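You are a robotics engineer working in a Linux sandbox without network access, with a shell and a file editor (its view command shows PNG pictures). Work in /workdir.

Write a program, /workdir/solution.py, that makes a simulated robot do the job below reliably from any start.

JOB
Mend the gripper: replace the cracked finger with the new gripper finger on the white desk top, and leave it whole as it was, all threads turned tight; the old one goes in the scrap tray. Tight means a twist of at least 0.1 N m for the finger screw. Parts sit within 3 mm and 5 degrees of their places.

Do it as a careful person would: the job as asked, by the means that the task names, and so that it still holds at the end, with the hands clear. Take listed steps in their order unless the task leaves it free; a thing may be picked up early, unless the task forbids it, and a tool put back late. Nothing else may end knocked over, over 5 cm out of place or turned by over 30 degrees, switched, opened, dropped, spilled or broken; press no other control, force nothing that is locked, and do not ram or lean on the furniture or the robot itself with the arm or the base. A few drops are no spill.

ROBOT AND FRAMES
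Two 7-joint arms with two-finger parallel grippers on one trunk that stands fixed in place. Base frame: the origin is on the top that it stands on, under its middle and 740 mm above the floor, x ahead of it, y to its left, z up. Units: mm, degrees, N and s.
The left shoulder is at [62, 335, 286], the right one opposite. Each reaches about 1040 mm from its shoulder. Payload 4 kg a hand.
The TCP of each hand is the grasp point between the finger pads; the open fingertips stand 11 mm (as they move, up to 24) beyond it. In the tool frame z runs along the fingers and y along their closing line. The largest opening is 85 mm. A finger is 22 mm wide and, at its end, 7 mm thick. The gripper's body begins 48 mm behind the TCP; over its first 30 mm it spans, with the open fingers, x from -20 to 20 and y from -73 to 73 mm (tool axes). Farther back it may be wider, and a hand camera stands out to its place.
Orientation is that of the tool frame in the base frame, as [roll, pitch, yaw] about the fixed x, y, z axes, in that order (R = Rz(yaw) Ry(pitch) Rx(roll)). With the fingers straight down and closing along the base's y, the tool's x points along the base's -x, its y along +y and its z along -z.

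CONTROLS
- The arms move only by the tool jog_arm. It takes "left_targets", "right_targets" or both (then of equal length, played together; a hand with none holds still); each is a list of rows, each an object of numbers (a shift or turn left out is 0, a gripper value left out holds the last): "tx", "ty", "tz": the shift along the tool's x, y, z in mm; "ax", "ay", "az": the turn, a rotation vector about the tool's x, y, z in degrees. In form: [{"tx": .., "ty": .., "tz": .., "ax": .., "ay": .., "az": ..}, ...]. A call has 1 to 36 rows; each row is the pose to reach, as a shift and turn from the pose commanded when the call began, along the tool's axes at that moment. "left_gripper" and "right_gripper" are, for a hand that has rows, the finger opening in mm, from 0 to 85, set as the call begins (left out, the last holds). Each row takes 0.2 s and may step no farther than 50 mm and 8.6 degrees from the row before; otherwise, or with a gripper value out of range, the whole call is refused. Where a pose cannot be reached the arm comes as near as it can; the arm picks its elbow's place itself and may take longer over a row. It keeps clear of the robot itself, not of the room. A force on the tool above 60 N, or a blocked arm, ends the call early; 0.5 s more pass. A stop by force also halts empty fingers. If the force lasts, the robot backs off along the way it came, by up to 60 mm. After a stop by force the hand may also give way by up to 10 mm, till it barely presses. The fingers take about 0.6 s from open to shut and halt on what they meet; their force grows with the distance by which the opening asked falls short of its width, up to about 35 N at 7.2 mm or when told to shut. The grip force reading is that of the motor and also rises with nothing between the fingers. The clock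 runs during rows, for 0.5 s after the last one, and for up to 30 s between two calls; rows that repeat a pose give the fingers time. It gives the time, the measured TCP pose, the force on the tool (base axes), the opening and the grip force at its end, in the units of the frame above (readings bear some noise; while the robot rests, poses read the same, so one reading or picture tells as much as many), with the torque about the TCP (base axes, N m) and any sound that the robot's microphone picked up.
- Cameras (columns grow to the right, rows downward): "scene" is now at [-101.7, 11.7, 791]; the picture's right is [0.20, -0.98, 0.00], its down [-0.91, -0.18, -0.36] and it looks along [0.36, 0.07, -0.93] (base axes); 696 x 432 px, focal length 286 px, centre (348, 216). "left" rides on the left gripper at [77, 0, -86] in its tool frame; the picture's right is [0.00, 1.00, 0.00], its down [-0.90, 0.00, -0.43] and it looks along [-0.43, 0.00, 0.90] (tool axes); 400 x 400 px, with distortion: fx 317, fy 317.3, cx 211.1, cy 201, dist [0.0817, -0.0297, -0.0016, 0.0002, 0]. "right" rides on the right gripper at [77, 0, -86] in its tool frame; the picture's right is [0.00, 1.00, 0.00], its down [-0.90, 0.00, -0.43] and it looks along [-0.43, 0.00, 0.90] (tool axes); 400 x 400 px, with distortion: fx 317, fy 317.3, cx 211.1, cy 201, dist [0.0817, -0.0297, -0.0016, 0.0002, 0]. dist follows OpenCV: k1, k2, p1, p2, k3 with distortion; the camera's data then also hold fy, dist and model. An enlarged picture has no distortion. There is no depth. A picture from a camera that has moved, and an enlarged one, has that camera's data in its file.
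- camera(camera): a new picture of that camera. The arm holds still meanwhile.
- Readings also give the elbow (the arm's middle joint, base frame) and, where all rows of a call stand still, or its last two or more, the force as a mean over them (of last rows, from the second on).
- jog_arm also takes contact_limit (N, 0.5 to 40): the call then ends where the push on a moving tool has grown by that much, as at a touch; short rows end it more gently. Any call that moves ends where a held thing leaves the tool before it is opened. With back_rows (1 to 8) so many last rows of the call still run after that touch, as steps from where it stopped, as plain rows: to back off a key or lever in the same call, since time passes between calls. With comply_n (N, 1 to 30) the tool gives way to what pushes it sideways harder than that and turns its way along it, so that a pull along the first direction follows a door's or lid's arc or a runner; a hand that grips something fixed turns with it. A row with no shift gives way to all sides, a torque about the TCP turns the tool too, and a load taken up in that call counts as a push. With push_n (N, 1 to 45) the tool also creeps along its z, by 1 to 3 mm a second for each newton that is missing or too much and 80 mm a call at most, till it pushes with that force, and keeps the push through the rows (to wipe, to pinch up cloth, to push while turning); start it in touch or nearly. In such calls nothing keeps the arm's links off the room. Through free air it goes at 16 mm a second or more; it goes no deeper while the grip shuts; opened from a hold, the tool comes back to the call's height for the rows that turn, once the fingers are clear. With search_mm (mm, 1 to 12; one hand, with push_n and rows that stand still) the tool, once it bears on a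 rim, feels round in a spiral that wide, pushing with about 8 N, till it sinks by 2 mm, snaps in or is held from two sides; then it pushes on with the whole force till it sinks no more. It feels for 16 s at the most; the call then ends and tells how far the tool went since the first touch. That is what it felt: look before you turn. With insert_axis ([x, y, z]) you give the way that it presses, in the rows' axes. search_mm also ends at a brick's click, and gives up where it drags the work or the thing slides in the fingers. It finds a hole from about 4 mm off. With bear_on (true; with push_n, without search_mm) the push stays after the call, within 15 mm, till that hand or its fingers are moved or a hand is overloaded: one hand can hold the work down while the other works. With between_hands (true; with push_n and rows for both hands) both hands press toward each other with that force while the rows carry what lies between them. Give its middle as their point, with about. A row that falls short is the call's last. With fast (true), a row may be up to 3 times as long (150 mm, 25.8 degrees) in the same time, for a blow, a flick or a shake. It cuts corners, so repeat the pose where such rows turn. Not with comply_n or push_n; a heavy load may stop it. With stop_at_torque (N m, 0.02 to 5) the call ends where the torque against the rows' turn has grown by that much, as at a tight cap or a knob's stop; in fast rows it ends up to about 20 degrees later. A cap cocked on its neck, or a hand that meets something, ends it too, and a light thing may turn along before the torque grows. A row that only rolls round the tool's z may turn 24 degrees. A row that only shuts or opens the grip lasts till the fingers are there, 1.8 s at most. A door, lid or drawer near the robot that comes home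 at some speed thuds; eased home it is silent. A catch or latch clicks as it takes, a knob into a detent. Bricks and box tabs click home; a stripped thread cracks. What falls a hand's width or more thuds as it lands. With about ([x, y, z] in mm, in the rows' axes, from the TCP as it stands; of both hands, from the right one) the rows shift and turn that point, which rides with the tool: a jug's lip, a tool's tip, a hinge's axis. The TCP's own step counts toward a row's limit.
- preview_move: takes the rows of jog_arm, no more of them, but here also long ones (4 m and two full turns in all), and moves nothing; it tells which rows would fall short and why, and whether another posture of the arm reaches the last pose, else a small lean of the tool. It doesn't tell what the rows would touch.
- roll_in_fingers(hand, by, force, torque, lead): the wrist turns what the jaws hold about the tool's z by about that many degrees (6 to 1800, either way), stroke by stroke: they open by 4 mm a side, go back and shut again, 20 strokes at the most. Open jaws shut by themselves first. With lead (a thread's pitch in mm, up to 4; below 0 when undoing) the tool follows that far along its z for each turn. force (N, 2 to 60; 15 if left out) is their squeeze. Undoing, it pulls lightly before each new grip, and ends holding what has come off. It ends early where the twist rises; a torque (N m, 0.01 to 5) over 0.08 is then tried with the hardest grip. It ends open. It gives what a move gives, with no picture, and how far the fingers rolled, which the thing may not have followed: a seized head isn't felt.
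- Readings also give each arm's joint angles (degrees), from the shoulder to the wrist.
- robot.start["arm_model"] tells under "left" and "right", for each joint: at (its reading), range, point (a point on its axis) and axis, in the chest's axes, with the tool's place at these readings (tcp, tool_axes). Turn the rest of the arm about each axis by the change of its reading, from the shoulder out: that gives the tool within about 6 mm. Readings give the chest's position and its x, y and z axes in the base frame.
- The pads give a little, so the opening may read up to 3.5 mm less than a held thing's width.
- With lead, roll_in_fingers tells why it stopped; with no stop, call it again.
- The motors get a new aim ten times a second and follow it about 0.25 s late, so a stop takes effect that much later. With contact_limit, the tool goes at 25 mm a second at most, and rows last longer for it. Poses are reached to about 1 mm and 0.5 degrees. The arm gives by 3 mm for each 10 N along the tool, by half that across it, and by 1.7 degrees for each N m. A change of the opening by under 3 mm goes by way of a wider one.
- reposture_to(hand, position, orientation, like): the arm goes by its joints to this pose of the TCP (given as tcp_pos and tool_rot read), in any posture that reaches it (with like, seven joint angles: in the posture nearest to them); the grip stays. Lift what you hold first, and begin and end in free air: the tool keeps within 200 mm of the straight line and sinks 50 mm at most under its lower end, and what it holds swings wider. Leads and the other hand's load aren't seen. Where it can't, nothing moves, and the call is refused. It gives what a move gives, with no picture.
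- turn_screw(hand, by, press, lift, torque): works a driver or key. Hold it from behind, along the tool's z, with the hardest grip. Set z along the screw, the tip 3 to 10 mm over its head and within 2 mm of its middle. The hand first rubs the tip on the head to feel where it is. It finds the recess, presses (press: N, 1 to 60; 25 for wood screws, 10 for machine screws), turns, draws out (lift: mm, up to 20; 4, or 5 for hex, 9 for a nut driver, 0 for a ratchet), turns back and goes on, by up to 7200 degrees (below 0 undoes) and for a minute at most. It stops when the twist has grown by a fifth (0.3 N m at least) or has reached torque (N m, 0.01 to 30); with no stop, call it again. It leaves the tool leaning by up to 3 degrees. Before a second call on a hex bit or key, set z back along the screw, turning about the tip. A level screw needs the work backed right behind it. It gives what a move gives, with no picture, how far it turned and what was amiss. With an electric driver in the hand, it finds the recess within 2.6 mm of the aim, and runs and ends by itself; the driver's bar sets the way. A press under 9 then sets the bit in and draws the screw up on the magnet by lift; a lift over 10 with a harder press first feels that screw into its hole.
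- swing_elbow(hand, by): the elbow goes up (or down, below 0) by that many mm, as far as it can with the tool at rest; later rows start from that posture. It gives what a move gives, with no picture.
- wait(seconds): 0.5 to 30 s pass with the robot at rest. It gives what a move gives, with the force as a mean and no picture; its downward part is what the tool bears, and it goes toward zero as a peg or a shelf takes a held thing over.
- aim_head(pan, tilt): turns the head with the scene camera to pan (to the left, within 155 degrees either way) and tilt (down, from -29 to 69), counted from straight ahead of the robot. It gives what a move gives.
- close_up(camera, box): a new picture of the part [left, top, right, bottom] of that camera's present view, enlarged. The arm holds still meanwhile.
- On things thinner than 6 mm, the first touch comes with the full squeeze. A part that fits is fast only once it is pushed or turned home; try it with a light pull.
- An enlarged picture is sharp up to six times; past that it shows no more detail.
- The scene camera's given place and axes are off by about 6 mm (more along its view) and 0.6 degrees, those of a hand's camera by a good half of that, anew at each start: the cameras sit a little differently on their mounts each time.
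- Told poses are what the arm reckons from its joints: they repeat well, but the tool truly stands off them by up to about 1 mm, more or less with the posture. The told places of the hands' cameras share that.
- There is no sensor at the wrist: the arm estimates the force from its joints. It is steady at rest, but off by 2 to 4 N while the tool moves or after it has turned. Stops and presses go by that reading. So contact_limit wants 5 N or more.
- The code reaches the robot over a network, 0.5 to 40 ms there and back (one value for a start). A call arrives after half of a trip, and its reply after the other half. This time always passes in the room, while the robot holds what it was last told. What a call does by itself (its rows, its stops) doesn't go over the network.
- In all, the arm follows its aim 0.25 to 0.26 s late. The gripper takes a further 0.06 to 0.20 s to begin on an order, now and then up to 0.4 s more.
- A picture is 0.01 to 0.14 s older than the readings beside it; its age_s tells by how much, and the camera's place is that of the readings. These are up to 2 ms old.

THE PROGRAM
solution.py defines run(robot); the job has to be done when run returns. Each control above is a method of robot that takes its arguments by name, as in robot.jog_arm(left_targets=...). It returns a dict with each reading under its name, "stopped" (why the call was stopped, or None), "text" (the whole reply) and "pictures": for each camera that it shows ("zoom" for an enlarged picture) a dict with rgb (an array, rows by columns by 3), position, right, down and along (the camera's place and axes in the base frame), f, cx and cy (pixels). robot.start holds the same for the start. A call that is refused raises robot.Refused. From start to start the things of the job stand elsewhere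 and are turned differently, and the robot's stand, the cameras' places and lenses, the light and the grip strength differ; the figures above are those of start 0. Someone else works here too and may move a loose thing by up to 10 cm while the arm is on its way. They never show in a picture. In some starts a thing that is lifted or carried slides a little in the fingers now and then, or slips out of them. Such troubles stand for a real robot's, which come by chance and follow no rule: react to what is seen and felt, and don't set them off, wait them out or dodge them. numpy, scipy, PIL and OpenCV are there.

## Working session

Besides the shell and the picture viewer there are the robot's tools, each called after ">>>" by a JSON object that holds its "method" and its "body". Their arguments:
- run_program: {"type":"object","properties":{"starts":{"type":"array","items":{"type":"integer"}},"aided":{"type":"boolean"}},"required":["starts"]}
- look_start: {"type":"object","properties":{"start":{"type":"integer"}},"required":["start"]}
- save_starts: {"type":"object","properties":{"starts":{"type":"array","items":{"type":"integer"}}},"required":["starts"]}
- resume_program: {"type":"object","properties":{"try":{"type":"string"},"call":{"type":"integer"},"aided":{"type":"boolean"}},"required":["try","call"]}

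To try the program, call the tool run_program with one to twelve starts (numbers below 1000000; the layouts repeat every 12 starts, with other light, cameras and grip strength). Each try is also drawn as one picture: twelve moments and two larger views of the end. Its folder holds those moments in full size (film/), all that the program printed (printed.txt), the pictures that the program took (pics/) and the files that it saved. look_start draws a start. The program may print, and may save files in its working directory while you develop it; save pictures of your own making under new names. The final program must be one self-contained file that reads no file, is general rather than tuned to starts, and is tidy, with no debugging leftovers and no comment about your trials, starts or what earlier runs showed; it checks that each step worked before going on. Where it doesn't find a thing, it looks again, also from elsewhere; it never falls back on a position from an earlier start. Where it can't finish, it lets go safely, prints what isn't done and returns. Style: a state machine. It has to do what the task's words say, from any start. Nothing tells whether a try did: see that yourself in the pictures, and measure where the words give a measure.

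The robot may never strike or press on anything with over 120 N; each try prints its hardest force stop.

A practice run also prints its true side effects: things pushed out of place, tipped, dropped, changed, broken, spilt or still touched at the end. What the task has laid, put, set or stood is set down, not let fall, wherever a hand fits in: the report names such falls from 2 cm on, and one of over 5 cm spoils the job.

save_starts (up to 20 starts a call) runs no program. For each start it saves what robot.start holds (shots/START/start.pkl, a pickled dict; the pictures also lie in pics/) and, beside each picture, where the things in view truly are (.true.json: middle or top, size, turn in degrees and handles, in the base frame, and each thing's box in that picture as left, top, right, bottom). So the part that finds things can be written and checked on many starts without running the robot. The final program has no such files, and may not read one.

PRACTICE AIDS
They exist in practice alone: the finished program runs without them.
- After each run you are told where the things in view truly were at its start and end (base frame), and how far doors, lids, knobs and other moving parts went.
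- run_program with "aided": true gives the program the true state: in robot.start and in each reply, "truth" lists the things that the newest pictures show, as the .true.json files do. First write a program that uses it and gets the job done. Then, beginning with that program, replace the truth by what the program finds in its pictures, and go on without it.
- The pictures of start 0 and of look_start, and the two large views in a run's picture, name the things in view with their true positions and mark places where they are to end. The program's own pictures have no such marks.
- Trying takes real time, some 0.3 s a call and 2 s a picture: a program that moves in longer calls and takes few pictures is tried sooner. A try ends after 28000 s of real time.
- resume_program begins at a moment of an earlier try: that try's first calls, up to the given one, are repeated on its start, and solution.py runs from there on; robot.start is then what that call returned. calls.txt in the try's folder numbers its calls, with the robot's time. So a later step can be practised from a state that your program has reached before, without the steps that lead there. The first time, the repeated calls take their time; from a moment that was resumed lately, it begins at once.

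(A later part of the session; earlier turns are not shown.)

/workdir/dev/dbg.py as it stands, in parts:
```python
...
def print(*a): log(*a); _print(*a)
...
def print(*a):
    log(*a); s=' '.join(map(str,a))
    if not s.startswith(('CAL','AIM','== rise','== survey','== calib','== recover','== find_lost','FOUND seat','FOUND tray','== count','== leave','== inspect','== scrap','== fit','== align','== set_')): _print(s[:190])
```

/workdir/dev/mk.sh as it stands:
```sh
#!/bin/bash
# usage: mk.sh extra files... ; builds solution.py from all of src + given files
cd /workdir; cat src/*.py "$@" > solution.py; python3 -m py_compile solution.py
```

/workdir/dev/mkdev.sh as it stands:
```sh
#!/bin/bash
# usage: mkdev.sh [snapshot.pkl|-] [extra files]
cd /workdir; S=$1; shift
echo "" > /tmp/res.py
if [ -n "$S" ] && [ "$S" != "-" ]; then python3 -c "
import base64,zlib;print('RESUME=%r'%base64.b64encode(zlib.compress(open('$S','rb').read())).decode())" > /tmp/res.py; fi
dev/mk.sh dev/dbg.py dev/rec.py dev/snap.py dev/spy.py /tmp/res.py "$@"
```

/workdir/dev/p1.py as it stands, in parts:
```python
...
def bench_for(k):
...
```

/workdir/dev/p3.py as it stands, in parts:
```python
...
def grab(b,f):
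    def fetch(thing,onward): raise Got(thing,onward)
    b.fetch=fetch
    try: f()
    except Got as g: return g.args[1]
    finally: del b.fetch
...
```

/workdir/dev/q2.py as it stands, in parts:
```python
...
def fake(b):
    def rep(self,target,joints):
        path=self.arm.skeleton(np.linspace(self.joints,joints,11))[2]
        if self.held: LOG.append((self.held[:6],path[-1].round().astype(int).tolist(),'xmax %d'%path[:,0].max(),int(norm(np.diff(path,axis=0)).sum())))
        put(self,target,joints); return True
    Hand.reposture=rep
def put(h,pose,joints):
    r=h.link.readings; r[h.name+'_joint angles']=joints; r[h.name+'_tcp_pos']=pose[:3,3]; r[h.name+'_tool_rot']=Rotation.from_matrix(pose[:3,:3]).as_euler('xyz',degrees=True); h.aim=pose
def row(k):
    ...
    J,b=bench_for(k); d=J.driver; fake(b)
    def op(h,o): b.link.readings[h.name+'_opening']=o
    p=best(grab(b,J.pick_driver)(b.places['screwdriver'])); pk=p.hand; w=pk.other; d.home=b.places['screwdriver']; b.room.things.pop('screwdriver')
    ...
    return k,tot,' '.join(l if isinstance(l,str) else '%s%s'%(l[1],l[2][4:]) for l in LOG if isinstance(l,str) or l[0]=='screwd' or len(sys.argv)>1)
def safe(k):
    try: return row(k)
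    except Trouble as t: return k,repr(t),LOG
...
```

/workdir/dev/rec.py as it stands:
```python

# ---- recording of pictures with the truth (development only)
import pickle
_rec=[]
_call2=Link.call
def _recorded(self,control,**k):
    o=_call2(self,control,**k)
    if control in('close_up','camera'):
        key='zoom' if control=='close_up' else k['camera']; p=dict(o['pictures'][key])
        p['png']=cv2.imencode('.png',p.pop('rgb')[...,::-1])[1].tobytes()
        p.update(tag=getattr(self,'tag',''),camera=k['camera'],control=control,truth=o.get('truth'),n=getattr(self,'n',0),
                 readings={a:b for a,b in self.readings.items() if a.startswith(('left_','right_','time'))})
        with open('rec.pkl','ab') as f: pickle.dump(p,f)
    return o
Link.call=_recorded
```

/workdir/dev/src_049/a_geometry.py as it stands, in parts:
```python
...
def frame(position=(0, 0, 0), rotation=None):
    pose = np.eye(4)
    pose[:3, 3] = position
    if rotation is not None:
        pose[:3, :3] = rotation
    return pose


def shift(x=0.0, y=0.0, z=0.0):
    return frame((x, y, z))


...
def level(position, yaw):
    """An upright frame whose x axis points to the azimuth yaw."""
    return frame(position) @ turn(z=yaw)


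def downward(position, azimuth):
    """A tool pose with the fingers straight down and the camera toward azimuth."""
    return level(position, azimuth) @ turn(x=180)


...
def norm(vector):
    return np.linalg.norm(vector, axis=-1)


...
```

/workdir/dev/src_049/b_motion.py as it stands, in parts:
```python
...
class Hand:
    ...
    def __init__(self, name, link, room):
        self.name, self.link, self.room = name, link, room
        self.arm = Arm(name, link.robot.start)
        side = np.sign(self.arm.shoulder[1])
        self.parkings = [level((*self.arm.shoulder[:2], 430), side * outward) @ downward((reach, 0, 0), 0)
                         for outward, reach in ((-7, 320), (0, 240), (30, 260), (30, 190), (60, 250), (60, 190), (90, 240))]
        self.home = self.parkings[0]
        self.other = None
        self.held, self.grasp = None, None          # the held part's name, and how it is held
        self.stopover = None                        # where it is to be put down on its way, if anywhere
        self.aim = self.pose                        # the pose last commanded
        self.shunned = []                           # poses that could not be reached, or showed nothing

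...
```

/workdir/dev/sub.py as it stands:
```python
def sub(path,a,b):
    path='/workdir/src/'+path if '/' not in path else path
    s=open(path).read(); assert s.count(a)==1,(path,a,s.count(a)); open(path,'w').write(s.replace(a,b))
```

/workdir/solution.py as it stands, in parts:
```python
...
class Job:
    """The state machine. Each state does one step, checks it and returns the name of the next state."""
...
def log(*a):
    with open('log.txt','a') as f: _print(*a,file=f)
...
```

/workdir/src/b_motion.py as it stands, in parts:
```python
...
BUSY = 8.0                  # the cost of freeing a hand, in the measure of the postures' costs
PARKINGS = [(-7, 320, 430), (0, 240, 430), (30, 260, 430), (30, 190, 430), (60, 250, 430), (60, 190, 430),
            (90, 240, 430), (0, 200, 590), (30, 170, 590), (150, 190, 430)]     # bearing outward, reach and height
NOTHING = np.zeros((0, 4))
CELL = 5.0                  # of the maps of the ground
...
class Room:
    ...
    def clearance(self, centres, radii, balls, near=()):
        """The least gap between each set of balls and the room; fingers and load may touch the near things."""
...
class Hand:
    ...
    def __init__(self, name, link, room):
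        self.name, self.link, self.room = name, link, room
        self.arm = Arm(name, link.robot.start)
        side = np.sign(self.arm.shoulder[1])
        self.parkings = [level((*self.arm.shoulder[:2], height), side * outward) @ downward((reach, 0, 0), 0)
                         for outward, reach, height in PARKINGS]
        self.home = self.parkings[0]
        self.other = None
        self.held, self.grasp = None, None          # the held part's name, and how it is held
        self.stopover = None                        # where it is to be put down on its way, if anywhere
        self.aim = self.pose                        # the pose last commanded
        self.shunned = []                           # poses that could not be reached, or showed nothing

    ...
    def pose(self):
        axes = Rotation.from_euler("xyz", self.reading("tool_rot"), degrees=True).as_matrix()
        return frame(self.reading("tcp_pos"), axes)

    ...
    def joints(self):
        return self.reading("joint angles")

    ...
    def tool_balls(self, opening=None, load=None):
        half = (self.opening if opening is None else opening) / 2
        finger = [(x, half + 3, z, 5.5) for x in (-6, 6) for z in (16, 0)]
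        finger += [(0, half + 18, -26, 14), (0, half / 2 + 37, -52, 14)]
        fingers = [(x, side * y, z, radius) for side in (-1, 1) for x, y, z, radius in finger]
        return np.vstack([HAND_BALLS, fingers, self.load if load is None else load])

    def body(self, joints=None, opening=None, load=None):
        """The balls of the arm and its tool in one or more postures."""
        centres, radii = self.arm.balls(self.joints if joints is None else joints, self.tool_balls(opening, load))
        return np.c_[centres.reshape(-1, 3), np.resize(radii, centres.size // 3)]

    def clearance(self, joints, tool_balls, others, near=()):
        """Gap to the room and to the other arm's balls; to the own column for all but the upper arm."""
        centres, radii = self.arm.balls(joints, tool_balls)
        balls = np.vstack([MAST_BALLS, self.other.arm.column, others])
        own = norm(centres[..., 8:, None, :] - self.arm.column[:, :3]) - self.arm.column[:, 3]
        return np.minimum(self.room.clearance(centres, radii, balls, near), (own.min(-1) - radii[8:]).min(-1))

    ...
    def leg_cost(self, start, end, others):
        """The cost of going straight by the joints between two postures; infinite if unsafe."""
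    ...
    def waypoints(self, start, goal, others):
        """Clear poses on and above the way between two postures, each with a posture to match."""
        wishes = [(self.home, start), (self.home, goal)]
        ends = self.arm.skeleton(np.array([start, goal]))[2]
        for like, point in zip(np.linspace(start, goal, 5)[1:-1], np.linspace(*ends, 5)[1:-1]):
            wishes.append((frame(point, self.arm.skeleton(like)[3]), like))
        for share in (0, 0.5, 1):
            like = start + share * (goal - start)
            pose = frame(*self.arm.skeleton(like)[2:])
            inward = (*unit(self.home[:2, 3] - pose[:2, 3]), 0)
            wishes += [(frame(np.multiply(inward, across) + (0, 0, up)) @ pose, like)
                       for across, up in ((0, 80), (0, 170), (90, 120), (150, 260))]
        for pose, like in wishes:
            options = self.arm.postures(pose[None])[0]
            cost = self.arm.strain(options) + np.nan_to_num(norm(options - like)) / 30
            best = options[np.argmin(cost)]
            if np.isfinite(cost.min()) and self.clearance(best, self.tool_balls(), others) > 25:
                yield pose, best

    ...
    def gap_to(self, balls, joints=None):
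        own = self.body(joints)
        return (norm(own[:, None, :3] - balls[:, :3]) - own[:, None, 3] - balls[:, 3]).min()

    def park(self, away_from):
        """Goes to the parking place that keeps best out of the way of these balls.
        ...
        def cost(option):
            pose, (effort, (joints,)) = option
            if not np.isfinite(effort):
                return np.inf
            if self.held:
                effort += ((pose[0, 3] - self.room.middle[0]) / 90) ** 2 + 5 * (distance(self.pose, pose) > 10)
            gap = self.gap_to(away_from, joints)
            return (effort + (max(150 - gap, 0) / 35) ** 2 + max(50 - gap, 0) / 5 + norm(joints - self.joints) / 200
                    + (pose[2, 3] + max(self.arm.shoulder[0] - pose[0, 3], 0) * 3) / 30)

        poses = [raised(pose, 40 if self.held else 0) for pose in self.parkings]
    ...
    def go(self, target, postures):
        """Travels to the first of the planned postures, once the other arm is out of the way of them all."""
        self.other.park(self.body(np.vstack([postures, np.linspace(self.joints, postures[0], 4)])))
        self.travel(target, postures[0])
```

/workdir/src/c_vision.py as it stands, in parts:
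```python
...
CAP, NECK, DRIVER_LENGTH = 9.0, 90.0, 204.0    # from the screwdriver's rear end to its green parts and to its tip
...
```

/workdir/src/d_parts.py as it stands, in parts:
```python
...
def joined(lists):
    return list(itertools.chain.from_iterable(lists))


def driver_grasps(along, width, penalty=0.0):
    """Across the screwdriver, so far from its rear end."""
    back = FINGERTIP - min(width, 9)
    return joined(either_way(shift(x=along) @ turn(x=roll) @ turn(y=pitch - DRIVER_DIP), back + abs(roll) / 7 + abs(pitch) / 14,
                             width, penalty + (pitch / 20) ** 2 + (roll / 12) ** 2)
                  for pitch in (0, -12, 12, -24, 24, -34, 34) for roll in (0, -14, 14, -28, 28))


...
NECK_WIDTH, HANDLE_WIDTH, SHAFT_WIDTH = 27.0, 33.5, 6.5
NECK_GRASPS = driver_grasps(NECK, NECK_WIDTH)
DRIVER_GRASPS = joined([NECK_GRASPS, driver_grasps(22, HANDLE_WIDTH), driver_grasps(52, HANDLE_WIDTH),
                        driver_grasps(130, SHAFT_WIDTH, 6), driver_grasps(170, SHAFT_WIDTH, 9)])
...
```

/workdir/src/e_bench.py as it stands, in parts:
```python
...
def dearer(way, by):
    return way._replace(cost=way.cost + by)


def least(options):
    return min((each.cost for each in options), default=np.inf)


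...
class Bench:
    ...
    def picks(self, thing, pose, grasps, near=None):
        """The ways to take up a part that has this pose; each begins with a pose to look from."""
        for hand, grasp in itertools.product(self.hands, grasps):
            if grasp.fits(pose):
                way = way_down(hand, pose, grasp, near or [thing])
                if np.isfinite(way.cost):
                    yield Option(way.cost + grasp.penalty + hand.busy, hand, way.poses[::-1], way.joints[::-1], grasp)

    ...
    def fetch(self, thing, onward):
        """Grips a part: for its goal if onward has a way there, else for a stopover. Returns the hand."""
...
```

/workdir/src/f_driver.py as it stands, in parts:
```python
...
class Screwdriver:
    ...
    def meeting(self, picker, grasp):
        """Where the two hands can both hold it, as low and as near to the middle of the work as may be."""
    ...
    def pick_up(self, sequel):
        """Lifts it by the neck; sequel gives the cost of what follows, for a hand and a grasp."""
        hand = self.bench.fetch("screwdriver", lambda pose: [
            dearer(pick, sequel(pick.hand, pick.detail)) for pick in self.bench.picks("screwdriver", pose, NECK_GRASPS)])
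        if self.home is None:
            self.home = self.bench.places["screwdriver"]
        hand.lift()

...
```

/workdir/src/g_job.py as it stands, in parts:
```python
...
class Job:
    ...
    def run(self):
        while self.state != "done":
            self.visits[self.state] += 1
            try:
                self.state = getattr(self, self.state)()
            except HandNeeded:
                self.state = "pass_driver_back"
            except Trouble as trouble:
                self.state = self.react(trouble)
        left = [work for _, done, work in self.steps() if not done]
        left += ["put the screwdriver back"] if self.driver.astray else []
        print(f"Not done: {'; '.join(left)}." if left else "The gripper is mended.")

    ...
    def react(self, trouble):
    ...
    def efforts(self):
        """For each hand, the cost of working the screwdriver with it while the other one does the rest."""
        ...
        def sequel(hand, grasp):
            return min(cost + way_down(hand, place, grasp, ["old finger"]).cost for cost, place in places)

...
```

```bash
cd /workdir && cat > /tmp/e.py <<'EOF'
exec(open('/workdir/dev/sub.py').read())
sub('b_motion.py','''PARKINGS = [(-7, 320, 430), (0, 240, 430), (30, 260, 430), (30, 190, 430), (60, 250, 430), (60, 190, 430),
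            (90, 240, 430), (0, 200, 590), (30, 170, 590), (150, 190, 430)]     # bearing outward, reach and height
''','''PARKINGS = [(-7, 320), (0, 240), (30, 260), (30, 190), (60, 250), (60, 190), (90, 240), (150, 190)]     # bearing, reach
''')
sub('b_motion.py','''level((*self.arm.shoulder[:2], height), side * outward) @ downward((reach, 0, 0), 0)
                         for outward, reach, height in PARKINGS]''','''level((*self.arm.shoulder[:2], 430), side * outward) @ downward((reach, 0, 0), 0)
                         for outward, reach in PARKINGS]''')
sub('b_motion.py','''            gap = self.gap_to(away_from, joints)
            return (effort + (max(150 - gap, 0) / 35) ** 2 + max(50 - gap, 0) / 5 + norm(joints - self.joints) / 200
                    + (pose[2, 3] + max(self.arm.shoulder[0] - pose[0, 3], 0) * 3) / 30)
''','''            return (effort + (max(150 - self.gap_to(away_from, joints), 0) / 35) ** 2 + norm(joints - self.joints) / 200
                    + max(self.arm.shoulder[0] - pose[0, 3], 0) / 20)
''')
sub('b_motion.py','''            wishes += [(frame(np.multiply(inward, across) + (0, 0, up)) @ pose, like)
                       for across, up in ((0, 80), (0, 170), (90, 120), (150, 260))]
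''','''            wishes += [(frame(np.multiply(inward, across) + (0, 0, up)) @ pose, like)
                       for across, up in ((0, 80), (0, 170), (90, 120), (150, 260))] + [(pose @ shift(z=-110), like)]
''')
sub('d_parts.py','''NECK_GRASPS = driver_grasps(NECK, NECK_WIDTH)
DRIVER_GRASPS = joined([NECK_GRASPS, driver_grasps(22, HANDLE_WIDTH)''','''NECK_GRASPS = [grasp for grasp in driver_grasps(NECK, NECK_WIDTH) if grasp.pose[0, 2] - 0.1 * grasp.pose[0, 0] < 0.45]
DRIVER_GRASPS = joined([driver_grasps(NECK, NECK_WIDTH), driver_grasps(22, HANDLE_WIDTH)''')
EOF
python3 /tmp/e.py; cat > dev/q3.py <<'EOF'
exec(open('/workdir/dev/env.py').read())
G=[(p,r,a) for p in (0, -12, 12, -24, 24, -34, 34) for r in (0, -14, 14, -28, 28) for a in (0,180)]
for g,n in zip(driver_grasps(NECK,NECK_WIDTH),G):
    if n[1] in (0,28): print(n,g.pose[0,:3],round(g.pose[0, 2] - 0.1 * g.pose[0, 0],3))
print(len(NECK_GRASPS))
EOF
python3 dev/q3.py; python3 dev/q2.py | cut -c1-700
```

```text
(0, 0, 0) [ 1.   -0.    0.05] -0.048
(0, 0, 180) [-1.    0.    0.05] 0.152
(0, 28, 0) [ 1.   -0.    0.05] -0.048
(0, 28, 180) [-1.    0.    0.05] 0.152
(-12, 0, 0) [ 0.97 -0.    0.26] 0.162
(-12, 0, 180) [-0.97  0.    0.26] 0.355
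(-12, 28, 0) [ 0.97 -0.    0.26] 0.162
(-12, 28, 180) [-0.97  0.    0.26] 0.355
(12, 0, 0) [ 0.99  0.   -0.16] -0.255
(12, 0, 180) [-0.99  0.   -0.16] -0.058
(12, 28, 0) [ 0.99  0.   -0.16] -0.255
(12, 28, 180) [-0.99  0.   -0.16] -0.058
(-24, 0, 0) [ 0.89 -0.    0.45] 0.365
(-24, 0, 180) [-0.89  0.    0.45] 0.543
(-24, 28, 0) [ 0.89 -0.    0.45] 0.365
(-24, 28, 180) [-0.89  0.    0.45] 0.543
(24, 0, 0) [ 0.93  0.   -0.36] -0.452
(24, 0, 180) [-0.93  0.   -0.36] -0.265
(24, 28, 0) [ 0.93  0.   -0.36] -0.452
(24, 28, 180) [-0.93  0.   -0.36] -0.265
(-34, 0, 0) [ 0.8 -0.   0.6] 0.522
(-34, 0, 180) [-0.8  0.   0.6] 0.682
(-34, 28, 0) [ 0.8 -0.   0.6] 0.522
(-34, 28, 180) [-0.8  0.   0.6] 0.682
(34, 0, 0) [ 0.86  0.   -0.52] -0.601
(34, 0, 180) [-0.86  0.   -0.52] -0.429
(34, 28, 0) [ 0.86  0.   -0.52] -0.601
(34, 28, 180) [-0.86  0.   -0.52] -0.429
55
0 {'screwd': 2251, 'old fi': 329, 'new fi': 287, 'screw': 722} [194, 100, 183] 210 [181, 24, 257] 195 |hover [137, 10, 438] 204 [110, 78, 320] 137 |old [110, 89, 348] 110 [162, 15, 388] 161 [167, -168, 369] 182 [196, -297, 419] 200 [225, -425, 470] 227 |new |screw |screw |hover [196, -299, 432] 226 [167, -174, 395] 200 [139, -48, 357] 169 [110, 78, 320] 138 |back [110, 89, 348] 110 [188, -8, 341] 188 [205, -8, 268] 204 [194, 100, 183] 195 [207, 177, 110] 210
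1 {'screwd': 2041, 'old fi': 365, 'new fi': 306, 'screw': 832} [184, -123, 219] 204 [220, -26, 243] 220 |hover [229, -29, 386] 237 [190, -78, 320] 228 |old [190, -89, 348] 190 [207, 168, 369] 231 [216, 296, 420] 225 [225, 425, 470] 232 |new |screw |screw |hover [216, 299, 432] 231 [207, 173, 395] 224 [190, -78, 320] 233 |back [197, 6, 270] 224 [184, -123, 219] 220 [204, -221, 110] 204
2 {'screwd': 2312, 'old fi': 338, 'new fi': 225, 'screw': 692} [310, -143, 252] 309 [218, 25, 246] 309 |hover [195, -74, 282] 200 [277, -188, 365] 277 [190, -278, 320] 277 |old [207, -357, 369] 209 [225, -425, 470] 225 |new |screw |screw |hover [207, -352, 395] 224 [190, -278, 320] 208 |back [273, -196, 339] 273 [195, -77, 269] 273 [197, -6, 270] 199 [310, -143, 252] 309 [177, -433, 109] 309
3 Blocked('no clear way for the left arm') []
4 {'screwd': 2021, 'old fi': 375, 'screw': 841} [267, -240, 228] 267 [204, -59, 222] 267 [189, 31, 260] 204 |hover [184, -127, 356] 205 [190, -178, 320] 190 |old [207, -307, 369] 216 [225, -425, 470] 230 |new |screw |screw |hover [207, -302, 395] 230 [190, -178, 320] 215 |back [194, -160, 364] 193 [205, -9, 265] 205 [204, -59, 222] 204 [267, -240, 228] 267 [249, -329, 108] 267
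5 {'screwd': 2632, 'old fi': 332, 'new fi': 327, 'screw': 786} [202, -161, 326] 233 [192, -64, 224] 213 [178, -30, 262] 193 |hover [158, 10, 418] 205 [190, -78, 320] 190 |old [190, -89, 348] 190 [207, 168, 369] 231 [216, 296, 420] 225 [225, 425, 470] 232 |new |screw |screw |hover [216, 299, 432] 231 [207, 173, 395] 224 [190, -78, 320] 233 |back [190, -89, 378] 191 [198, -40, 267] 197 [205, 9, 265] 205 [192, -64, 224] 193 [202, -161, 326] 213 [233, -165, 110] 233
6 {'screwd': 1999, 'old fi': 323, 'new fi': 307, 'screw': 755} [218, -267, 189] 218 [167, -108, 309] 218 [177, 27, 259] 176 |hover [184, -127, 356] 205 [190, -178, 320] 190 |old [207, -307, 369] 216 [225, -425, 470] 230 |new |screw |screw |hover [207, -302, 395] 230 [190, -178, 320] 215 |back [194, -160, 364] 193 [205, -9, 265] 205 [167, -108, 309] 176 [218, -267, 189] 218 [218, -267, 109] 218
7 {'screwd': 1863, 'old fi': 365, 'screw': 836} [77, -191, 216] 80 [180, 27, 263] 179 |hover [155, -105, 354] 205 [140, -128, 320] 154 |old [161, -211, 318] 161 [182, -282, 369] 182 [225, -425, 470] 228 |new |screw |screw |hover [182, -277, 395] 229 [140, -128, 320] 189 |back [149, -116, 330] 148 [189, -42, 266] 189 [205, -9, 265] 205 [77, -191, 216] 179 [79, -218, 109] 80
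8 {'screwd': 2286, 'old fi': 356, 'new fi': 424, 'screw': 817} [397, 326, 214] 416 [400, 79, 287] 419 [354, -33, 243] 399 |hover [374, 110, 387] 373 [410, 178, 320] 409 |old [348, 324, 369] 410 [285, 460, 470] 347 |new |screw |screw |hover [348, 319, 395] 347 [410, 178, 320] 409 |back [410, 189, 348] 412 [369, 83, 338] 410 [350, 7, 270] 368 [400, 79, 287] 399 [397, 326, 214] 419 [417, 355, 110] 416
9 {'screwd': 2021, 'old fi': 323, 'new fi': 316, 'screw': 702} [166, -103, 230] 204 [217, -29, 239] 216 |hover [229, -29, 386] 237 [190, -78, 320] 228 |old [190, -89, 348] 190 [207, 168, 369] 231 [216, 296, 420] 225 [225, 425, 470] 232 |new |screw |screw |hover [216, 299, 432] 231 [207, 173, 395] 224 [190, -78, 320] 233 |back [197, 6, 270] 224 [166, -103, 230] 216 [205, -185, 108] 204
10 {'screwd': 2341, 'old fi': 327, 'new fi': 249, 'screw': 751} [215, 124, 183] 248 [181, 24, 257] 214 |hover [137, 10, 438] 204 [110, 78, 320] 137 |old [110, 89, 348] 110 [162, 15, 388] 161 [167, -168, 369] 182 [196, -297, 419] 200 [225, -425, 470] 227 |new |screw |screw |hover [196, -299, 432] 226 [167, -174, 395] 200 [139, -48, 357] 169 [110, 78, 320] 138 |back [110, 89, 348] 110 [188, -8, 341] 188 [205, -8, 268] 204 [215, 124, 183] 214 [249, 225, 110] 248
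11 {'screwd': 2728, 'old fi': 321, 'new fi': 321, 'screw': 708} [121, 34, 346] 240 [180, 22, 254] 180 |hover [137, 10, 438] 204 [110, 78, 320] 137 |old [110, 89, 348] 110 [162, 15, 388] 161 [167, -168, 369] 182 [196, -297, 419] 200 [225, -425, 470] 227 |new |screw |screw |hover [196, -299, 432] 226 [167, -174, 395] 200 [139, -48, 357] 169 [110, 78, 320] 138 |back [110, 89, 378] 110 [141, 9, 323] 140 [205, -8, 268] 204 [121, 34, 346] 180 [240, 220, 109] 240
```

```bash
cd /workdir && ls runs | tail -40 | tr '\n' ' '; echo; grep -n -i "state\|==" runs/046_start63/log.txt | head -60 | cut -c1-150
```

```text
043_start56 044_start52 045_start48 045_start49 045_start50 045_start53 045_start54 045_start55 045_start57 045_start58 046_start48 046_start49 046_start50 046_start53 046_start59 046_start63 046_start64 046_start68 047_start49 048_start49 049_start48 049_start49 049_start50 049_start55 049_start64 049_start68 050_start72 050_start73 051_start48 051_start50 051_start55 051_start63 051_start64 051_start68 052_start48 052_start50 052_start54 052_start57 052_start58 052_start64 
1:== rise call 0 t 0 cpu 0
6:== survey call 4 t 17 cpu 1
23:== calibrate call 14 t 19 cpu 4
53:== pick_driver call 41 t 80 cpu 6
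67:== pass_driver call 51 t 100 cpu 8
80:== undo_screws call 61 t 127 cpu 8
326:== take_old_finger call 214 t 476 cpu 10
363:== scrap_old_finger call 243 t 531 cpu 16
382:== take_new_finger call 252 t 549 cpu 17
394:== fit_new_finger call 261 t 563 cpu 18
404:== align_new_finger call 268 t 576 cpu 19
406:== recover call 268 t 576 cpu 19
407:== align_new_finger call 268 t 576 cpu 19
409:== recover call 268 t 576 cpu 19
410:== align_new_finger call 268 t 576 cpu 19
412:== recover call 268 t 576 cpu 19
413:== align_new_finger call 268 t 576 cpu 19
415:== recover call 268 t 576 cpu 19
416:== pass_driver_back call 268 t 576 cpu 19
429:== lay_driver call 278 t 601 cpu 19
441:== align_new_finger call 287 t 621 cpu 20
447:== take_screw call 290 t 629 cpu 20
464:== set_screw call 303 t 647 cpu 21
478:== take_screw call 312 t 660 cpu 21
494:== set_screw call 324 t 674 cpu 22
508:== pick_driver call 333 t 686 cpu 22
522:== pass_driver call 343 t 702 cpu 23
536:== tighten_screws call 354 t 728 cpu 23
766:== check_screws call 498 t 1045 cpu 24
809:== pass_driver_back call 528 t 1082 cpu 24
825:== lay_driver call 541 t 1110 cpu 25
837:== inspect call 550 t 1130 cpu 25
845:== leave call 556 t 1132 cpu 26
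```

```bash
cd /workdir && sed -n '23,80p' runs/046_start63/log.txt | cut -c1-200; ls -d runs/*start{3,27,39,51,63}
```

```text
== calibrate call 14 t 19 cpu 4
  15 repos t 25.1 r [188.4, -269.3, 244.1] [179.9, 0.2, 7.9] F [-1.3, -7.8, -3.9] op 85.1 0.1 q [24, -20, -1, 134, 0, 66, -16] like [25, -20, 0, 134, 0, 66, -17]  
  16 close_up right t None
  17 repos t 26.6 r [191.3, -278.3, 203.6] [179.9, 0.3, 8.4] F [-2.6, -8.2, -3.7] op 85.1 0.0 q [23, -16, 1, 140, 0, 56, -13] like [25, -16, 0, 140, 0, 56, -17]  
  18 close_up right t None
  19 repos t 30.2 r [191.8, -278.6, 250.2] [-179.8, 0.0, -41.4] F [-2.6, -7.6, -6.0] op 85.1 0.1 q [23, -21, 1, 133, 0, 68, -63] like [25, -21, 0, 133, 0, 68, -67]  
  20 close_up right t None
  21 repos t 32.3 r [281.5, -282.3, 346.4] [-179.9, 0.0, -66.5] F [-2.2, -6.8, -5.1] op 85.1 0.1 q [11, -12, 0, 109, 0, 82, -78] like [12, -12, 0, 109, 0, 82, -79]  
  22 repos t 34.8 r [191.5, -278.4, 203.9] [179.8, -0.1, -91.2] F [-1.0, -6.8, -2.2] op 85.1 0.1 q [22, -16, 0, 140, 0, 56, -112] like [25, -16, 0, 140, 0, 56, -117]  
  23 close_up right t None
  24 repos t 37.0 r [191.4, -278.4, 250.0] [179.9, 0.1, -126.6] F [-0.7, -5.3, -3.5] op 85.1 0.0 q [2, -21, -11, 133, -4, 68, -138] like [5, -22, -13, 133, -5, 68, -142]  
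  25 close_up right t None
  26 repos t 45.2 r [341.7, -288.3, 488.7] [-179.7, -0.3, 12.8] F [-3.0, -8.3, -5.6] op 85.1 0.2 q [10, -2, 3, 75, 0, 107, 5] like [8, -2, 0, 75, 0, 107, 5]  
  27 repos t 51.7 r [191.0, -278.3, 204.2] [180.0, 0.0, 153.5] F [0.6, -2.4, 0.1] op 85.1 0.0 q [48, -18, 19, 141, 7, 57, 119] like [51, -18, 18, 140, 6, 57, 116]  
  28 close_up right t None
CAL right [ 189.1 -268.9   74. ] yaw -90.2 tilt 0 [-0.61  2.94 -0.46  0.26 -0.14  0.02]
  29 repos t 58.7 r [155.2, -493.9, 430.2] [-180.0, -0.2, -59.9] F [-1.3, -8.1, -6.2] op 85.1 0.1 q [-58, -17, 1, 98, 0, 99, 0] like [-60, -17, 0, 97, 0, 99, 0]  
  30 repos t 63.9 l [188.7, -278.2, 244.1] [179.9, -0.2, 9.5] F [1.5, -0.7, -1.0] op 85.1 0.0 q [78, 47, 0, 47, 0, 86, -88] like [78, 47, 0, 46, 0, 87, -88]  
  31 close_up left t None
  32 repos t 65.2 l [193.5, -277.4, 203.7] [179.9, -0.2, 9.1] F [0.3, -0.8, -1.1] op 85.1 0.1 q [77, 48, 0, 52, 1, 80, -87] like [78, 48, 0, 52, 0, 80, -88]  
  33 close_up left t None
  34 repos t 68.6 l [192.6, -277.9, 250.3] [-179.9, -0.3, -40.9] F [0.7, 0.6, -2.6] op 85.1 0.1 q [77, 47, -2, 46, 2, 87, -38] like [78, 47, 0, 45, 0, 88, -38]  
  35 close_up left t None
  36 repos t 71.0 l [219.6, -193.5, 331.1] [-179.8, -0.3, -65.3] F [-0.4, -1.7, -2.1] op 85.1 0.1 q [72, 34, -2, 56, 1, 90, -8] like [73, 34, 0, 55, 0, 91, -8]  
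  37 repos t 72.7 l [192.6, -277.6, 173.9] [179.9, 0.0, -90.9] F [2.1, -0.4, -0.2] op 85.1 0.0 q [77, 49, -2, 55, 1, 76, 13] like [78, 49, 0, 56, 0, 76, 12]  
  38 close_up left t None
  39 repos t 77.0 l [238.6, -135.2, 433.5] [180.0, -0.1, -148.0] F [0.6, -1.5, -1.4] op 85.1 0.0 q [67, 28, -3, 47, 1, 106, 78] like [69, 28, 0, 47, 0, 106, 79]  
  40 repos t 80.2 l [192.5, -277.6, 174.1] [179.8, -0.2, 154.2] F [1.1, -1.3, 0.2] op 85.1 0.1 q [78, 49, 0, 55, 0, 76, 128] like [78, 49, 0, 56, 0, 76, 127]  
  41 close_up left t None
CAL left [ 190.6 -269.4   74. ] yaw -89.9 tilt 0 [ 0.33  1.5   3.52  0.09 -0.01 -0.05]
== pick_driver call 41 t 80 cpu 6
  42 repos t 89.0 l [377.5, 290.9, 430.0] [179.8, -0.3, -7.2] F [0.8, -1.4, -2.6] op 85.1 0.0 q [14, 1, 7, 83, 0, 96, 1] like [7, 1, 0, 83, 0, 96, 0]  
  43 repos t 91.5 r [141.1, -503.4, 160.4] [-164.8, 23.4, -20.7] F [-0.5, -8.6, -3.4] op 85.1 0.0 q [-79, 22, -23, 122, 9, 66, 26] like [-81, 21, -26, 122, 10, 67, 25]  
  44 jog_a t 92.7 r [140.7, -503.9, 160.8] [-164.8, 23.4, -20.8] F [-0.7, -8.6, -3.5] op 45.9 0.0 q [-79, 22, -23, 122, 9, 66, 26]   
  45 close_up right t None
CAND screwdriver [(1.0, '[  13.6 -403.7   17.7] yaw -24.0 tilt 3')]
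  46 jog_a t 93.7 r [120.8, -473.8, 94.0] [-164.4, 23.4, -18.5] F [-0.7, -8.7, -4.0] op 45.9 0.0 q [-76, 29, -20, 132, 14, 50, 22]   
  47 close_up right t None
CAND screwdriver [(1.0, '[  14.  -403.6   17.7] yaw -24.0 tilt 3')]
  48 jog_a t 94.5 r [110.9, -459.1, 59.5] [-164.6, 23.5, -18.5] F [-1.7, -8.2, -3.9] op 45.9 0.1 q [-74, 34, -18, 137, 18, 40, 19]   
  49 jog_a t 97.4 r [101.3, -447.7, 30.0] [-165.0, 23.3, -18.7] F [2.8, -2.2, 7.1] op 46.5 1.1 q [-72, 39, -14, 141, 23, 31, 14]   
PRESS short 2.32
  50 jog_a t 98.6 r [101.5, -447.7, 29.9] [-164.9, 23.4, -18.5] F [2.8, -2.4, 7.8] op 28.0 40.8 q [-72, 39, -14, 140, 23, 31, 14]   
  51 jog_a t 100.1 r [100.9, -445.9, 118.2] [-164.8, 23.4, -18.6] F [1.0, 0.7, -0.9] op 28.0 40.2 q [-79, 22, -22, 137, 12, 52, 24]   
== pass_driver call 51 t 100 cpu 8
MEET 4.654681638262941 0.5653086866357627 [172.39 -27.85 255.93] [-0.45 -0.78 -0.42]
  52 repos t 109.7 r [228.1, -99.0, 376.0] [-131.5, 40.5, -102.8] F [3.5, 13.1, 5.3] op 28.0 40.5 q [114, -13, -4, 134, 58, 83, 99] like [120, -13, 0, 134, 58, 84, 98]  
  53 repos t 111.9 r [172.9, -27.9, 255.8] [-131.7, 40.5, -102.7] F [3.6, 15.4, 6.3] op 28.0 40.8 q [119, 16, -4, 136, 63, 71, 70] like [123, 16, 0, 136, 62, 70, 70]  
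  54 jog_a t 113.0 l [377.6, 290.9, 429.9] [179.8, -0.3, -7.2] F [0.4, -0.6, -2.9] op 56.3 0.1 q [14, 1, 7, 83, 0, 96, 1]   
  55 repos t 116.5 l [246.5, 79.9, 303.1] [137.7, 55.0, 12.0] F [0.3, -0.1, 0.1] op 56.3 0.1 q [2, 19, 1, 124, -53, 86, -7] like [1, 19, 0, 124, -53, 86, -7]  
  56 jog_a t 117.2 l [232.5, 56.6, 290.9] [137.6, 55.1, 11.7] F [0.8, 0.2, -0.2] op 56.3 0.0 q [4, 19, -1, 127, -56, 82, -6]   
  57 jog_a t 121.1 l [210.1, 17.1, 269.0] [137.7, 55.0, 11.9] F [1.1, -1.0, 1.7] op 56.3 0.1 q [10, 21, -4, 131, -63, 74, -3]   
PRESS short -0.20
  58 jog_a t 124.2 l [204.3, 6.3, 263.0] [137.8, 55.0, 12.3] F [-0.1, 0.0, -0.8] op 56.3 0.1 q [11, 22, -5, 132, -66, 72, -2]  STOP stopped in row 13 (left hand): the force on the tool changed by as m
  59 jog_a t 125.4 l [203.9, 6.5, 264.1] [137.7, 55.1, 12.2] F [-1.0, -1.4, 0.1] op 32.8 40.3 q [11, 22, -5, 132, -66, 72, -2]   
  60 jog_a t 126.3 r [172.1, -29.6, 255.3] [-132.1, 40.2, -103.1] F [2.9, 14.4, 7.0] op 46.5 0.0 q [119, 16, -4, 136, 62, 71, 70]   
  61 jog_a t 127.2 r [114.2, -47.4, 291.1] [-132.2, 40.2, -103.0] F [3.9, 13.9, 5.6] op 46.5 0.1 q [126, 13, -10, 129, 52, 82, 74]   
== undo_screws call 61 t 127 cpu 8
runs/020_start3
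runs/021_start3
runs/024_start3
runs/025_start3
runs/026_start3
runs/036_start27
runs/037_start39
runs/038_start39
runs/039_start39
runs/043_start51
runs/046_start63
runs/051_start63
```

```bash
cd /workdir && cat > dev/q3.py <<'EOF'
exec(open('/workdir/dev/q2.py').read().split("def safe")[0])
J,b=bench_for(3); d=J.driver; fake(b); LOG=[]
opts=sorted(grab(b,J.pick_driver)(b.places['screwdriver']),key=lambda o:o.cost)
p=opts[0]; pk=p.hand; w=pk.other; d.home=b.places['screwdriver']
pk.go(p.poses[0],p.joints); print('other at',w.pose[:3,3])
b.room.things.pop('screwdriver')
put(pk,p.poses[2],p.joints[2]); pk.held='screwdriver'; pk.grasp=p.detail; b.link.readings[pk.name+'_opening']=27
neck,rear=d.meeting(pk,pk.grasp)
w.park(pk.body(np.vstack([neck.joints[1:],np.linspace(pk.joints,neck.joints[1],4)])))
others=w.body(); print(w.pose[:3,3], pk.clearance(pk.joints,pk.tool_balls(),others))
for pose,j in pk.waypoints(pk.joints,neck.joints[1],others):
    print(pose[:3,3].round(),j.round(),pk.leg_cost(pk.joints,j,others),pk.clearance(np.linspace(pk.joints,j,11),pk.tool_balls(),others).round())
pose=pk.pose@shift(z=-110); print(why(pk,b,[pose],27,pk.load))
print(why(pk,b,[p.poses[0]],27,pk.load))
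print(why(pk,b,p.poses,46,NOTHING))
EOF
python3 dev/q3.py
```

```text
other at [ 185.1  -546.71  430.  ]
[ 285.27 -460.2   430.  ] 18.164675663910728
[378. 291. 430.] [ 7.  1. -0. 83.  0. 96.  0.] inf [18. 11. 66. 43. 31. 48. 69. 59. 43. 32. 26.]
[378. 291. 430.] [83.  6. 84. 83. -6. 96.  8.] inf [ 18. -17.  20.  22.  87. 102. 118. 110.  89.  67.  44.]
[ 194. -146.  222.] [98. 31.  0. 96. 45. 65. 50.] inf [ 18. -18. -58. -33. -50. -40. -47. -33.  -6.  24.  33.]
[ 162. -295.  370.] [ 64.  45.   0.  38. -37.  96. -41.] inf [ 18.   8.  -2. -16. -30. -40. -49. -55. -32.  -3.  26.]
[ 213. -122.  262.] [83. 27.  0. 83. 19. 75. 26.] inf [ 18. -14. -49. -45. -11. -17.   6.  11.  40.  55.  81.]
[235. -66. 402.] [80. 17.  0. 72. 19. 94. 36.] inf [ 18. -15. -57. -30.   0.  18.  57.  57.  75.  97.  79.]
[222. -49. 340.] [103.   2.  -0. 123.  64.  60.  98.] inf [ 18. -32. -48. -43. -36. -36.  19.  68.  47.  27.  32.]
[143.  -9. 325.] [122.   3.   0. 126.  58.  71.  87.] inf [ 18. -27. -57. -67. -59.   6.  22.  -9. -38. -33.  25.]
out of reach
('cost inf strain 1.9', [(np.float64(-5.0), 'ocol', (0, 35)), (np.float64(74.0), 'seat2', (0, 27)), (np.float64(81.0), 'seat3', (0, 21))], array([ 66.,  74.,  -0.,  20., -37.,  86., -36.]))
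('cost 2.6 strain 2.4', [(np.float64(23.0), 'ocol', (2, 18)), (np.float64(47.0), 'desk', (1, 19)), (np.float64(48.0), 'seat1', (1, 21))], array([ 72.,  77.,  -0.,  18., -37.,  82., -41.]))
```

```bash
cd /workdir && cat > dev/q3.py <<'EOF'
exec(open('/workdir/dev/q2.py').read().split("def safe")[0])
def r(k):
    J,b=bench_for(k); d=J.driver
    E=J.efforts(); P=list(b.picks('screwdriver',b.places['screwdriver'],NECK_GRASPS))
    return k,[(h.name,'pick',round(least(p for p in P if p.hand is h),1),'other works',round(E[h.other],1)) for h in b.hands]
from multiprocessing import Pool
for x in Pool(2).imap(r,range(12)): print(str(x).replace('np.float64',''))
EOF
python3 dev/q3.py
```

```text
(0, [('left', 'pick', (2.3), 'other works', (0.1)), ('right', 'pick', (0.0), 'other works', (8.6))])
(1, [('left', 'pick', (0.0), 'other works', (8.7)), ('right', 'pick', (3.3), 'other works', (0.1))])
(2, [('left', 'pick', (2.5), 'other works', (1.0)), ('right', 'pick', (2.9), 'other works', (9.4))])
(3, [('left', 'pick', (9.5), 'other works', (1.0)), ('right', 'pick', (4.5), 'other works', (9.4))])
(4, [('left', 'pick', (0.3), 'other works', (0.6)), ('right', 'pick', (1.8), 'other works', (8.1))])
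(5, [('left', 'pick', (2.7), 'other works', (8.7)), ('right', 'pick', (4.3), 'other works', (0.1))])
(6, [('left', 'pick', (1.6), 'other works', (0.6)), ('right', 'pick', (3.6), 'other works', (8.1))])
(7, [('left', 'pick', (3.5), 'other works', (0.7)), ('right', 'pick', (11.3), 'other works', (8.1))])
(8, [('left', 'pick', (1.0), 'other works', (8.7)), ('right', 'pick', (1.8), 'other works', (0.3))])
(9, [('left', 'pick', (0.7), 'other works', (8.7)), ('right', 'pick', (2.4), 'other works', (0.1))])
(10, [('left', 'pick', (2.3), 'other works', (0.1)), ('right', 'pick', (0.3), 'other works', (8.6))])
(11, [('left', 'pick', (2.3), 'other works', (0.1)), ('right', 'pick', (0.0), 'other works', (8.6))])
```

```bash
cd /workdir && cat > /tmp/e.py <<'EOF'
exec(open('/workdir/dev/sub.py').read())
sub('f_driver.py','''        """Lifts it by the neck; sequel gives the cost of what follows, for a hand and a grasp."""
        hand = self.bench.fetch("screwdriver", lambda pose: [
            dearer(pick, sequel(pick.hand, pick.detail)) for pick in self.bench.picks("screwdriver", pose, NECK_GRASPS)])
''','''        """Lifts it by the neck, shunning cramped postures; sequel gives the cost of what follows a hand's grasp."""
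        hand = self.bench.fetch("screwdriver", lambda pose: [
            dearer(pick, 2 * max(pick.cost - 6, 0) + sequel(pick.hand, pick.detail))
            for pick in self.bench.picks("screwdriver", pose, NECK_GRASPS)])
''')
sub('g_job.py','''            except Trouble as trouble:
                self.state = self.react(trouble)
''','''            except (Trouble, ArithmeticError, LookupError, ValueError) as trouble:
                self.state = self.react(trouble)
''')
EOF
python3 /tmp/e.py; python3 dev/q2.py | cut -c1-100; cat dev/dbg.py dev/snap.py | cut -c1-220 | head -80
```

```text
0 {'screwd': 2251, 'old fi': 329, 'new fi': 287, 'screw': 722} [194, 100, 183] 210 [181, 24, 257] 19
1 {'screwd': 2041, 'old fi': 365, 'new fi': 306, 'screw': 832} [184, -123, 219] 204 [220, -26, 243] 
2 {'screwd': 2312, 'old fi': 338, 'new fi': 225, 'screw': 692} [310, -143, 252] 309 [218, 25, 246] 3
3 {'screwd': 3037, 'old fi': 367, 'new fi': 322, 'screw': 697} [260, -386, 238] 259 [330, -329, 278]
4 {'screwd': 2021, 'old fi': 375, 'screw': 841} [267, -240, 228] 267 [204, -59, 222] 267 [189, 31, 2
5 {'screwd': 2632, 'old fi': 332, 'new fi': 327, 'screw': 786} [202, -161, 326] 233 [192, -64, 224] 
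6 {'screwd': 1999, 'old fi': 323, 'new fi': 307, 'screw': 755} [218, -267, 189] 218 [167, -108, 309]
7 {'screwd': 1863, 'old fi': 365, 'screw': 836} [77, -191, 216] 80 [180, 27, 263] 179 |hover [155, -
8 {'screwd': 2286, 'old fi': 356, 'new fi': 424, 'screw': 817} [397, 326, 214] 416 [400, 79, 287] 41
9 {'screwd': 2021, 'old fi': 323, 'new fi': 316, 'screw': 702} [166, -103, 230] 204 [217, -29, 239] 
10 {'screwd': 2341, 'old fi': 327, 'new fi': 249, 'screw': 751} [215, 124, 183] 248 [181, 24, 257] 2
11 {'screwd': 2728, 'old fi': 321, 'new fi': 321, 'screw': 708} [121, 34, 346] 240 [180, 22, 254] 18

# ---- development only
np.set_printoptions(precision=2,suppress=True,linewidth=190)
_call=Link.call
_print=print
def log(*a):
    with open('log.txt','a') as f: _print(*a,file=f)
def print(*a): log(*a); _print(*a)
def _logged(self,control,**k):
    self.n=getattr(self,'n',0)+1
    try: o=_call(self,control,**k)
    except Trouble as t:
        self.n-=1; print('   REFUSED',control,t); raise
    h=k.get('hand') or ('left' if 'left_targets' in k else 'right' if 'right_targets' in k else None)
    if control=='preview_move': log(self.n,control,o['text'][:300]); return o
    if h and h+'_tcp_pos' in o:
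        extra=[l for l in o['text'].split('\n') if not any(l.startswith(p) for p in('left_','right_','time_s','chest','head pan','truth','left joints','right joints','stopped in'))]
        log(' ',self.n,control[:5],'t',o['time_s'],h[0],o[h+'_tcp_pos'],o[h+'_tool_rot'],'F',o[h+'_wrist_force'],'op',o[h+'_opening'],o[h+'_grasp_force'],'q',[round(x) for x in o[h+'_joint angles']],('like '+str([round(x
    else: log(' ',self.n,control,k.get('camera',''),'t',o.get('time_s'))
    return o
Link.call=_logged
def truth(link,name): return [t for t in link.readings.get('truth',[]) if name in t['name']]
def print(*a):
    log(*a); s=' '.join(map(str,a))
    if not s.startswith(('CAL','AIM','== rise','== survey','== calib','== recover','== find_lost','FOUND seat','FOUND tray','== count','== leave','== inspect','== scrap','== fit','== align','== set_')): _print(s[:190])

# ---- snapshots for resume_program (development only)
import pickle,io,base64,zlib,traceback,time as _time
class _P(pickle.Pickler):
    def persistent_id(s,o):
        if o is s.robot: return 'robot'
        if isinstance(o,type) and globals().get(o.__name__) is o and o.__module__==Hand.__module__: return o.__name__
class _U(pickle.Unpickler):
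    def persistent_load(s,k): return s.robot if k=='robot' else globals()[k]
def _snap(job):
    L=job.bench.link; L.readings.pop('pictures',None); f=io.BytesIO(); p=_P(f); p.robot=L.robot; p.dump(job)
    open('snap_%04d_%s.pkl'%(getattr(L,'n',0),job.state),'wb').write(f.getvalue())
def _wrap(name):
    f=getattr(Job,name)
    def g(self):
        L=self.bench.link
        if self.state==name:
            print('== %s call %d t %.0f cpu %.0f'%(name,getattr(L,'n',0),L.readings['time_s'],_time.process_time())); L.tag=name; _snap(self)
            if name in STOP_AT: return 'done'
        return f(self)
    setattr(Job,name,g)
STOP_AT=(); RESUME=None; PATCH=None
for _n,_f in list(vars(Job).items()):
    if callable(_f) and getattr(_f,'__code__',None) and _f.__code__.co_argcount==1 and _n not in('run','decide','finished','steps','next_step','efforts') and not _n.startswith('_'): _wrap(_n)
def run(robot):
    if RESUME:
        u=_U(io.BytesIO(zlib.decompress(base64.b64decode(RESUME)))); u.robot=robot; job=u.load(); job.bench.link.readings.update(robot.start); upgrade(job)
    else: job=Job(robot)
    if PATCH: PATCH(job)
    try: job.run()
    except Exception: print(traceback.format_exc()[-900:])
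    print('end call',job.bench.link.n,'t',job.bench.link.readings['time_s'])
def upgrade(job):
    b=job.bench; r=b.room
    if hasattr(job,'filled'): return
    if not hasattr(r,'remote'):
        r.remote=np.full(GROUND.shape[:2],1e4); r.bare=np.zeros(GROUND.shape[:2])
        keep={k:v for k,v in r.things.items() if k!='old finger' or ground_under(b.places[k])!=74}; r.things={k:v for k,v in keep.items() if k in('seat','tray')}; r.things['g']=r.ground[:3]; r.claim(r.things); r.things=k
        for t in keep: r.claim([t],15)
        for p in np.array(b.bare,float): r.bare=np.maximum(r.bare,48-norm(GROUND-p))
        b.bare=r.bare
    b.lost=set(job.lost); job.filled=set(job.moved); job.left=set(BOTH); job.done.add('count_screws'); job.stages=set()
    d=job.driver
    for h in b.hands:
        h.stopover=None; h.grasp=None; h.__dict__.pop('load',None)
        if h.held=='screwdriver': h.grasp=d.rear_grasp if d.neck_grasp is None else Grasp(d.neck_grasp,27)
        elif h.held: h.grasp=Grasp(job.grasp,22.5)
```

```bash
cd /workdir && cat >> dev/spy.py <<'EOF'
_react=Job.react
def _react2(self,t):
    if not isinstance(t,Trouble): print('EXC',''.join(traceback.format_exception(t))[-150:]); log(''.join(traceback.format_exception(t)))
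    return _react(self,t)
Job.react=_react2
EOF
dev/mkdev.sh - && rm -rf dev/src_053 && cp -r src dev/src_053 && grep -c DROP solution.py
```

```text
0
```

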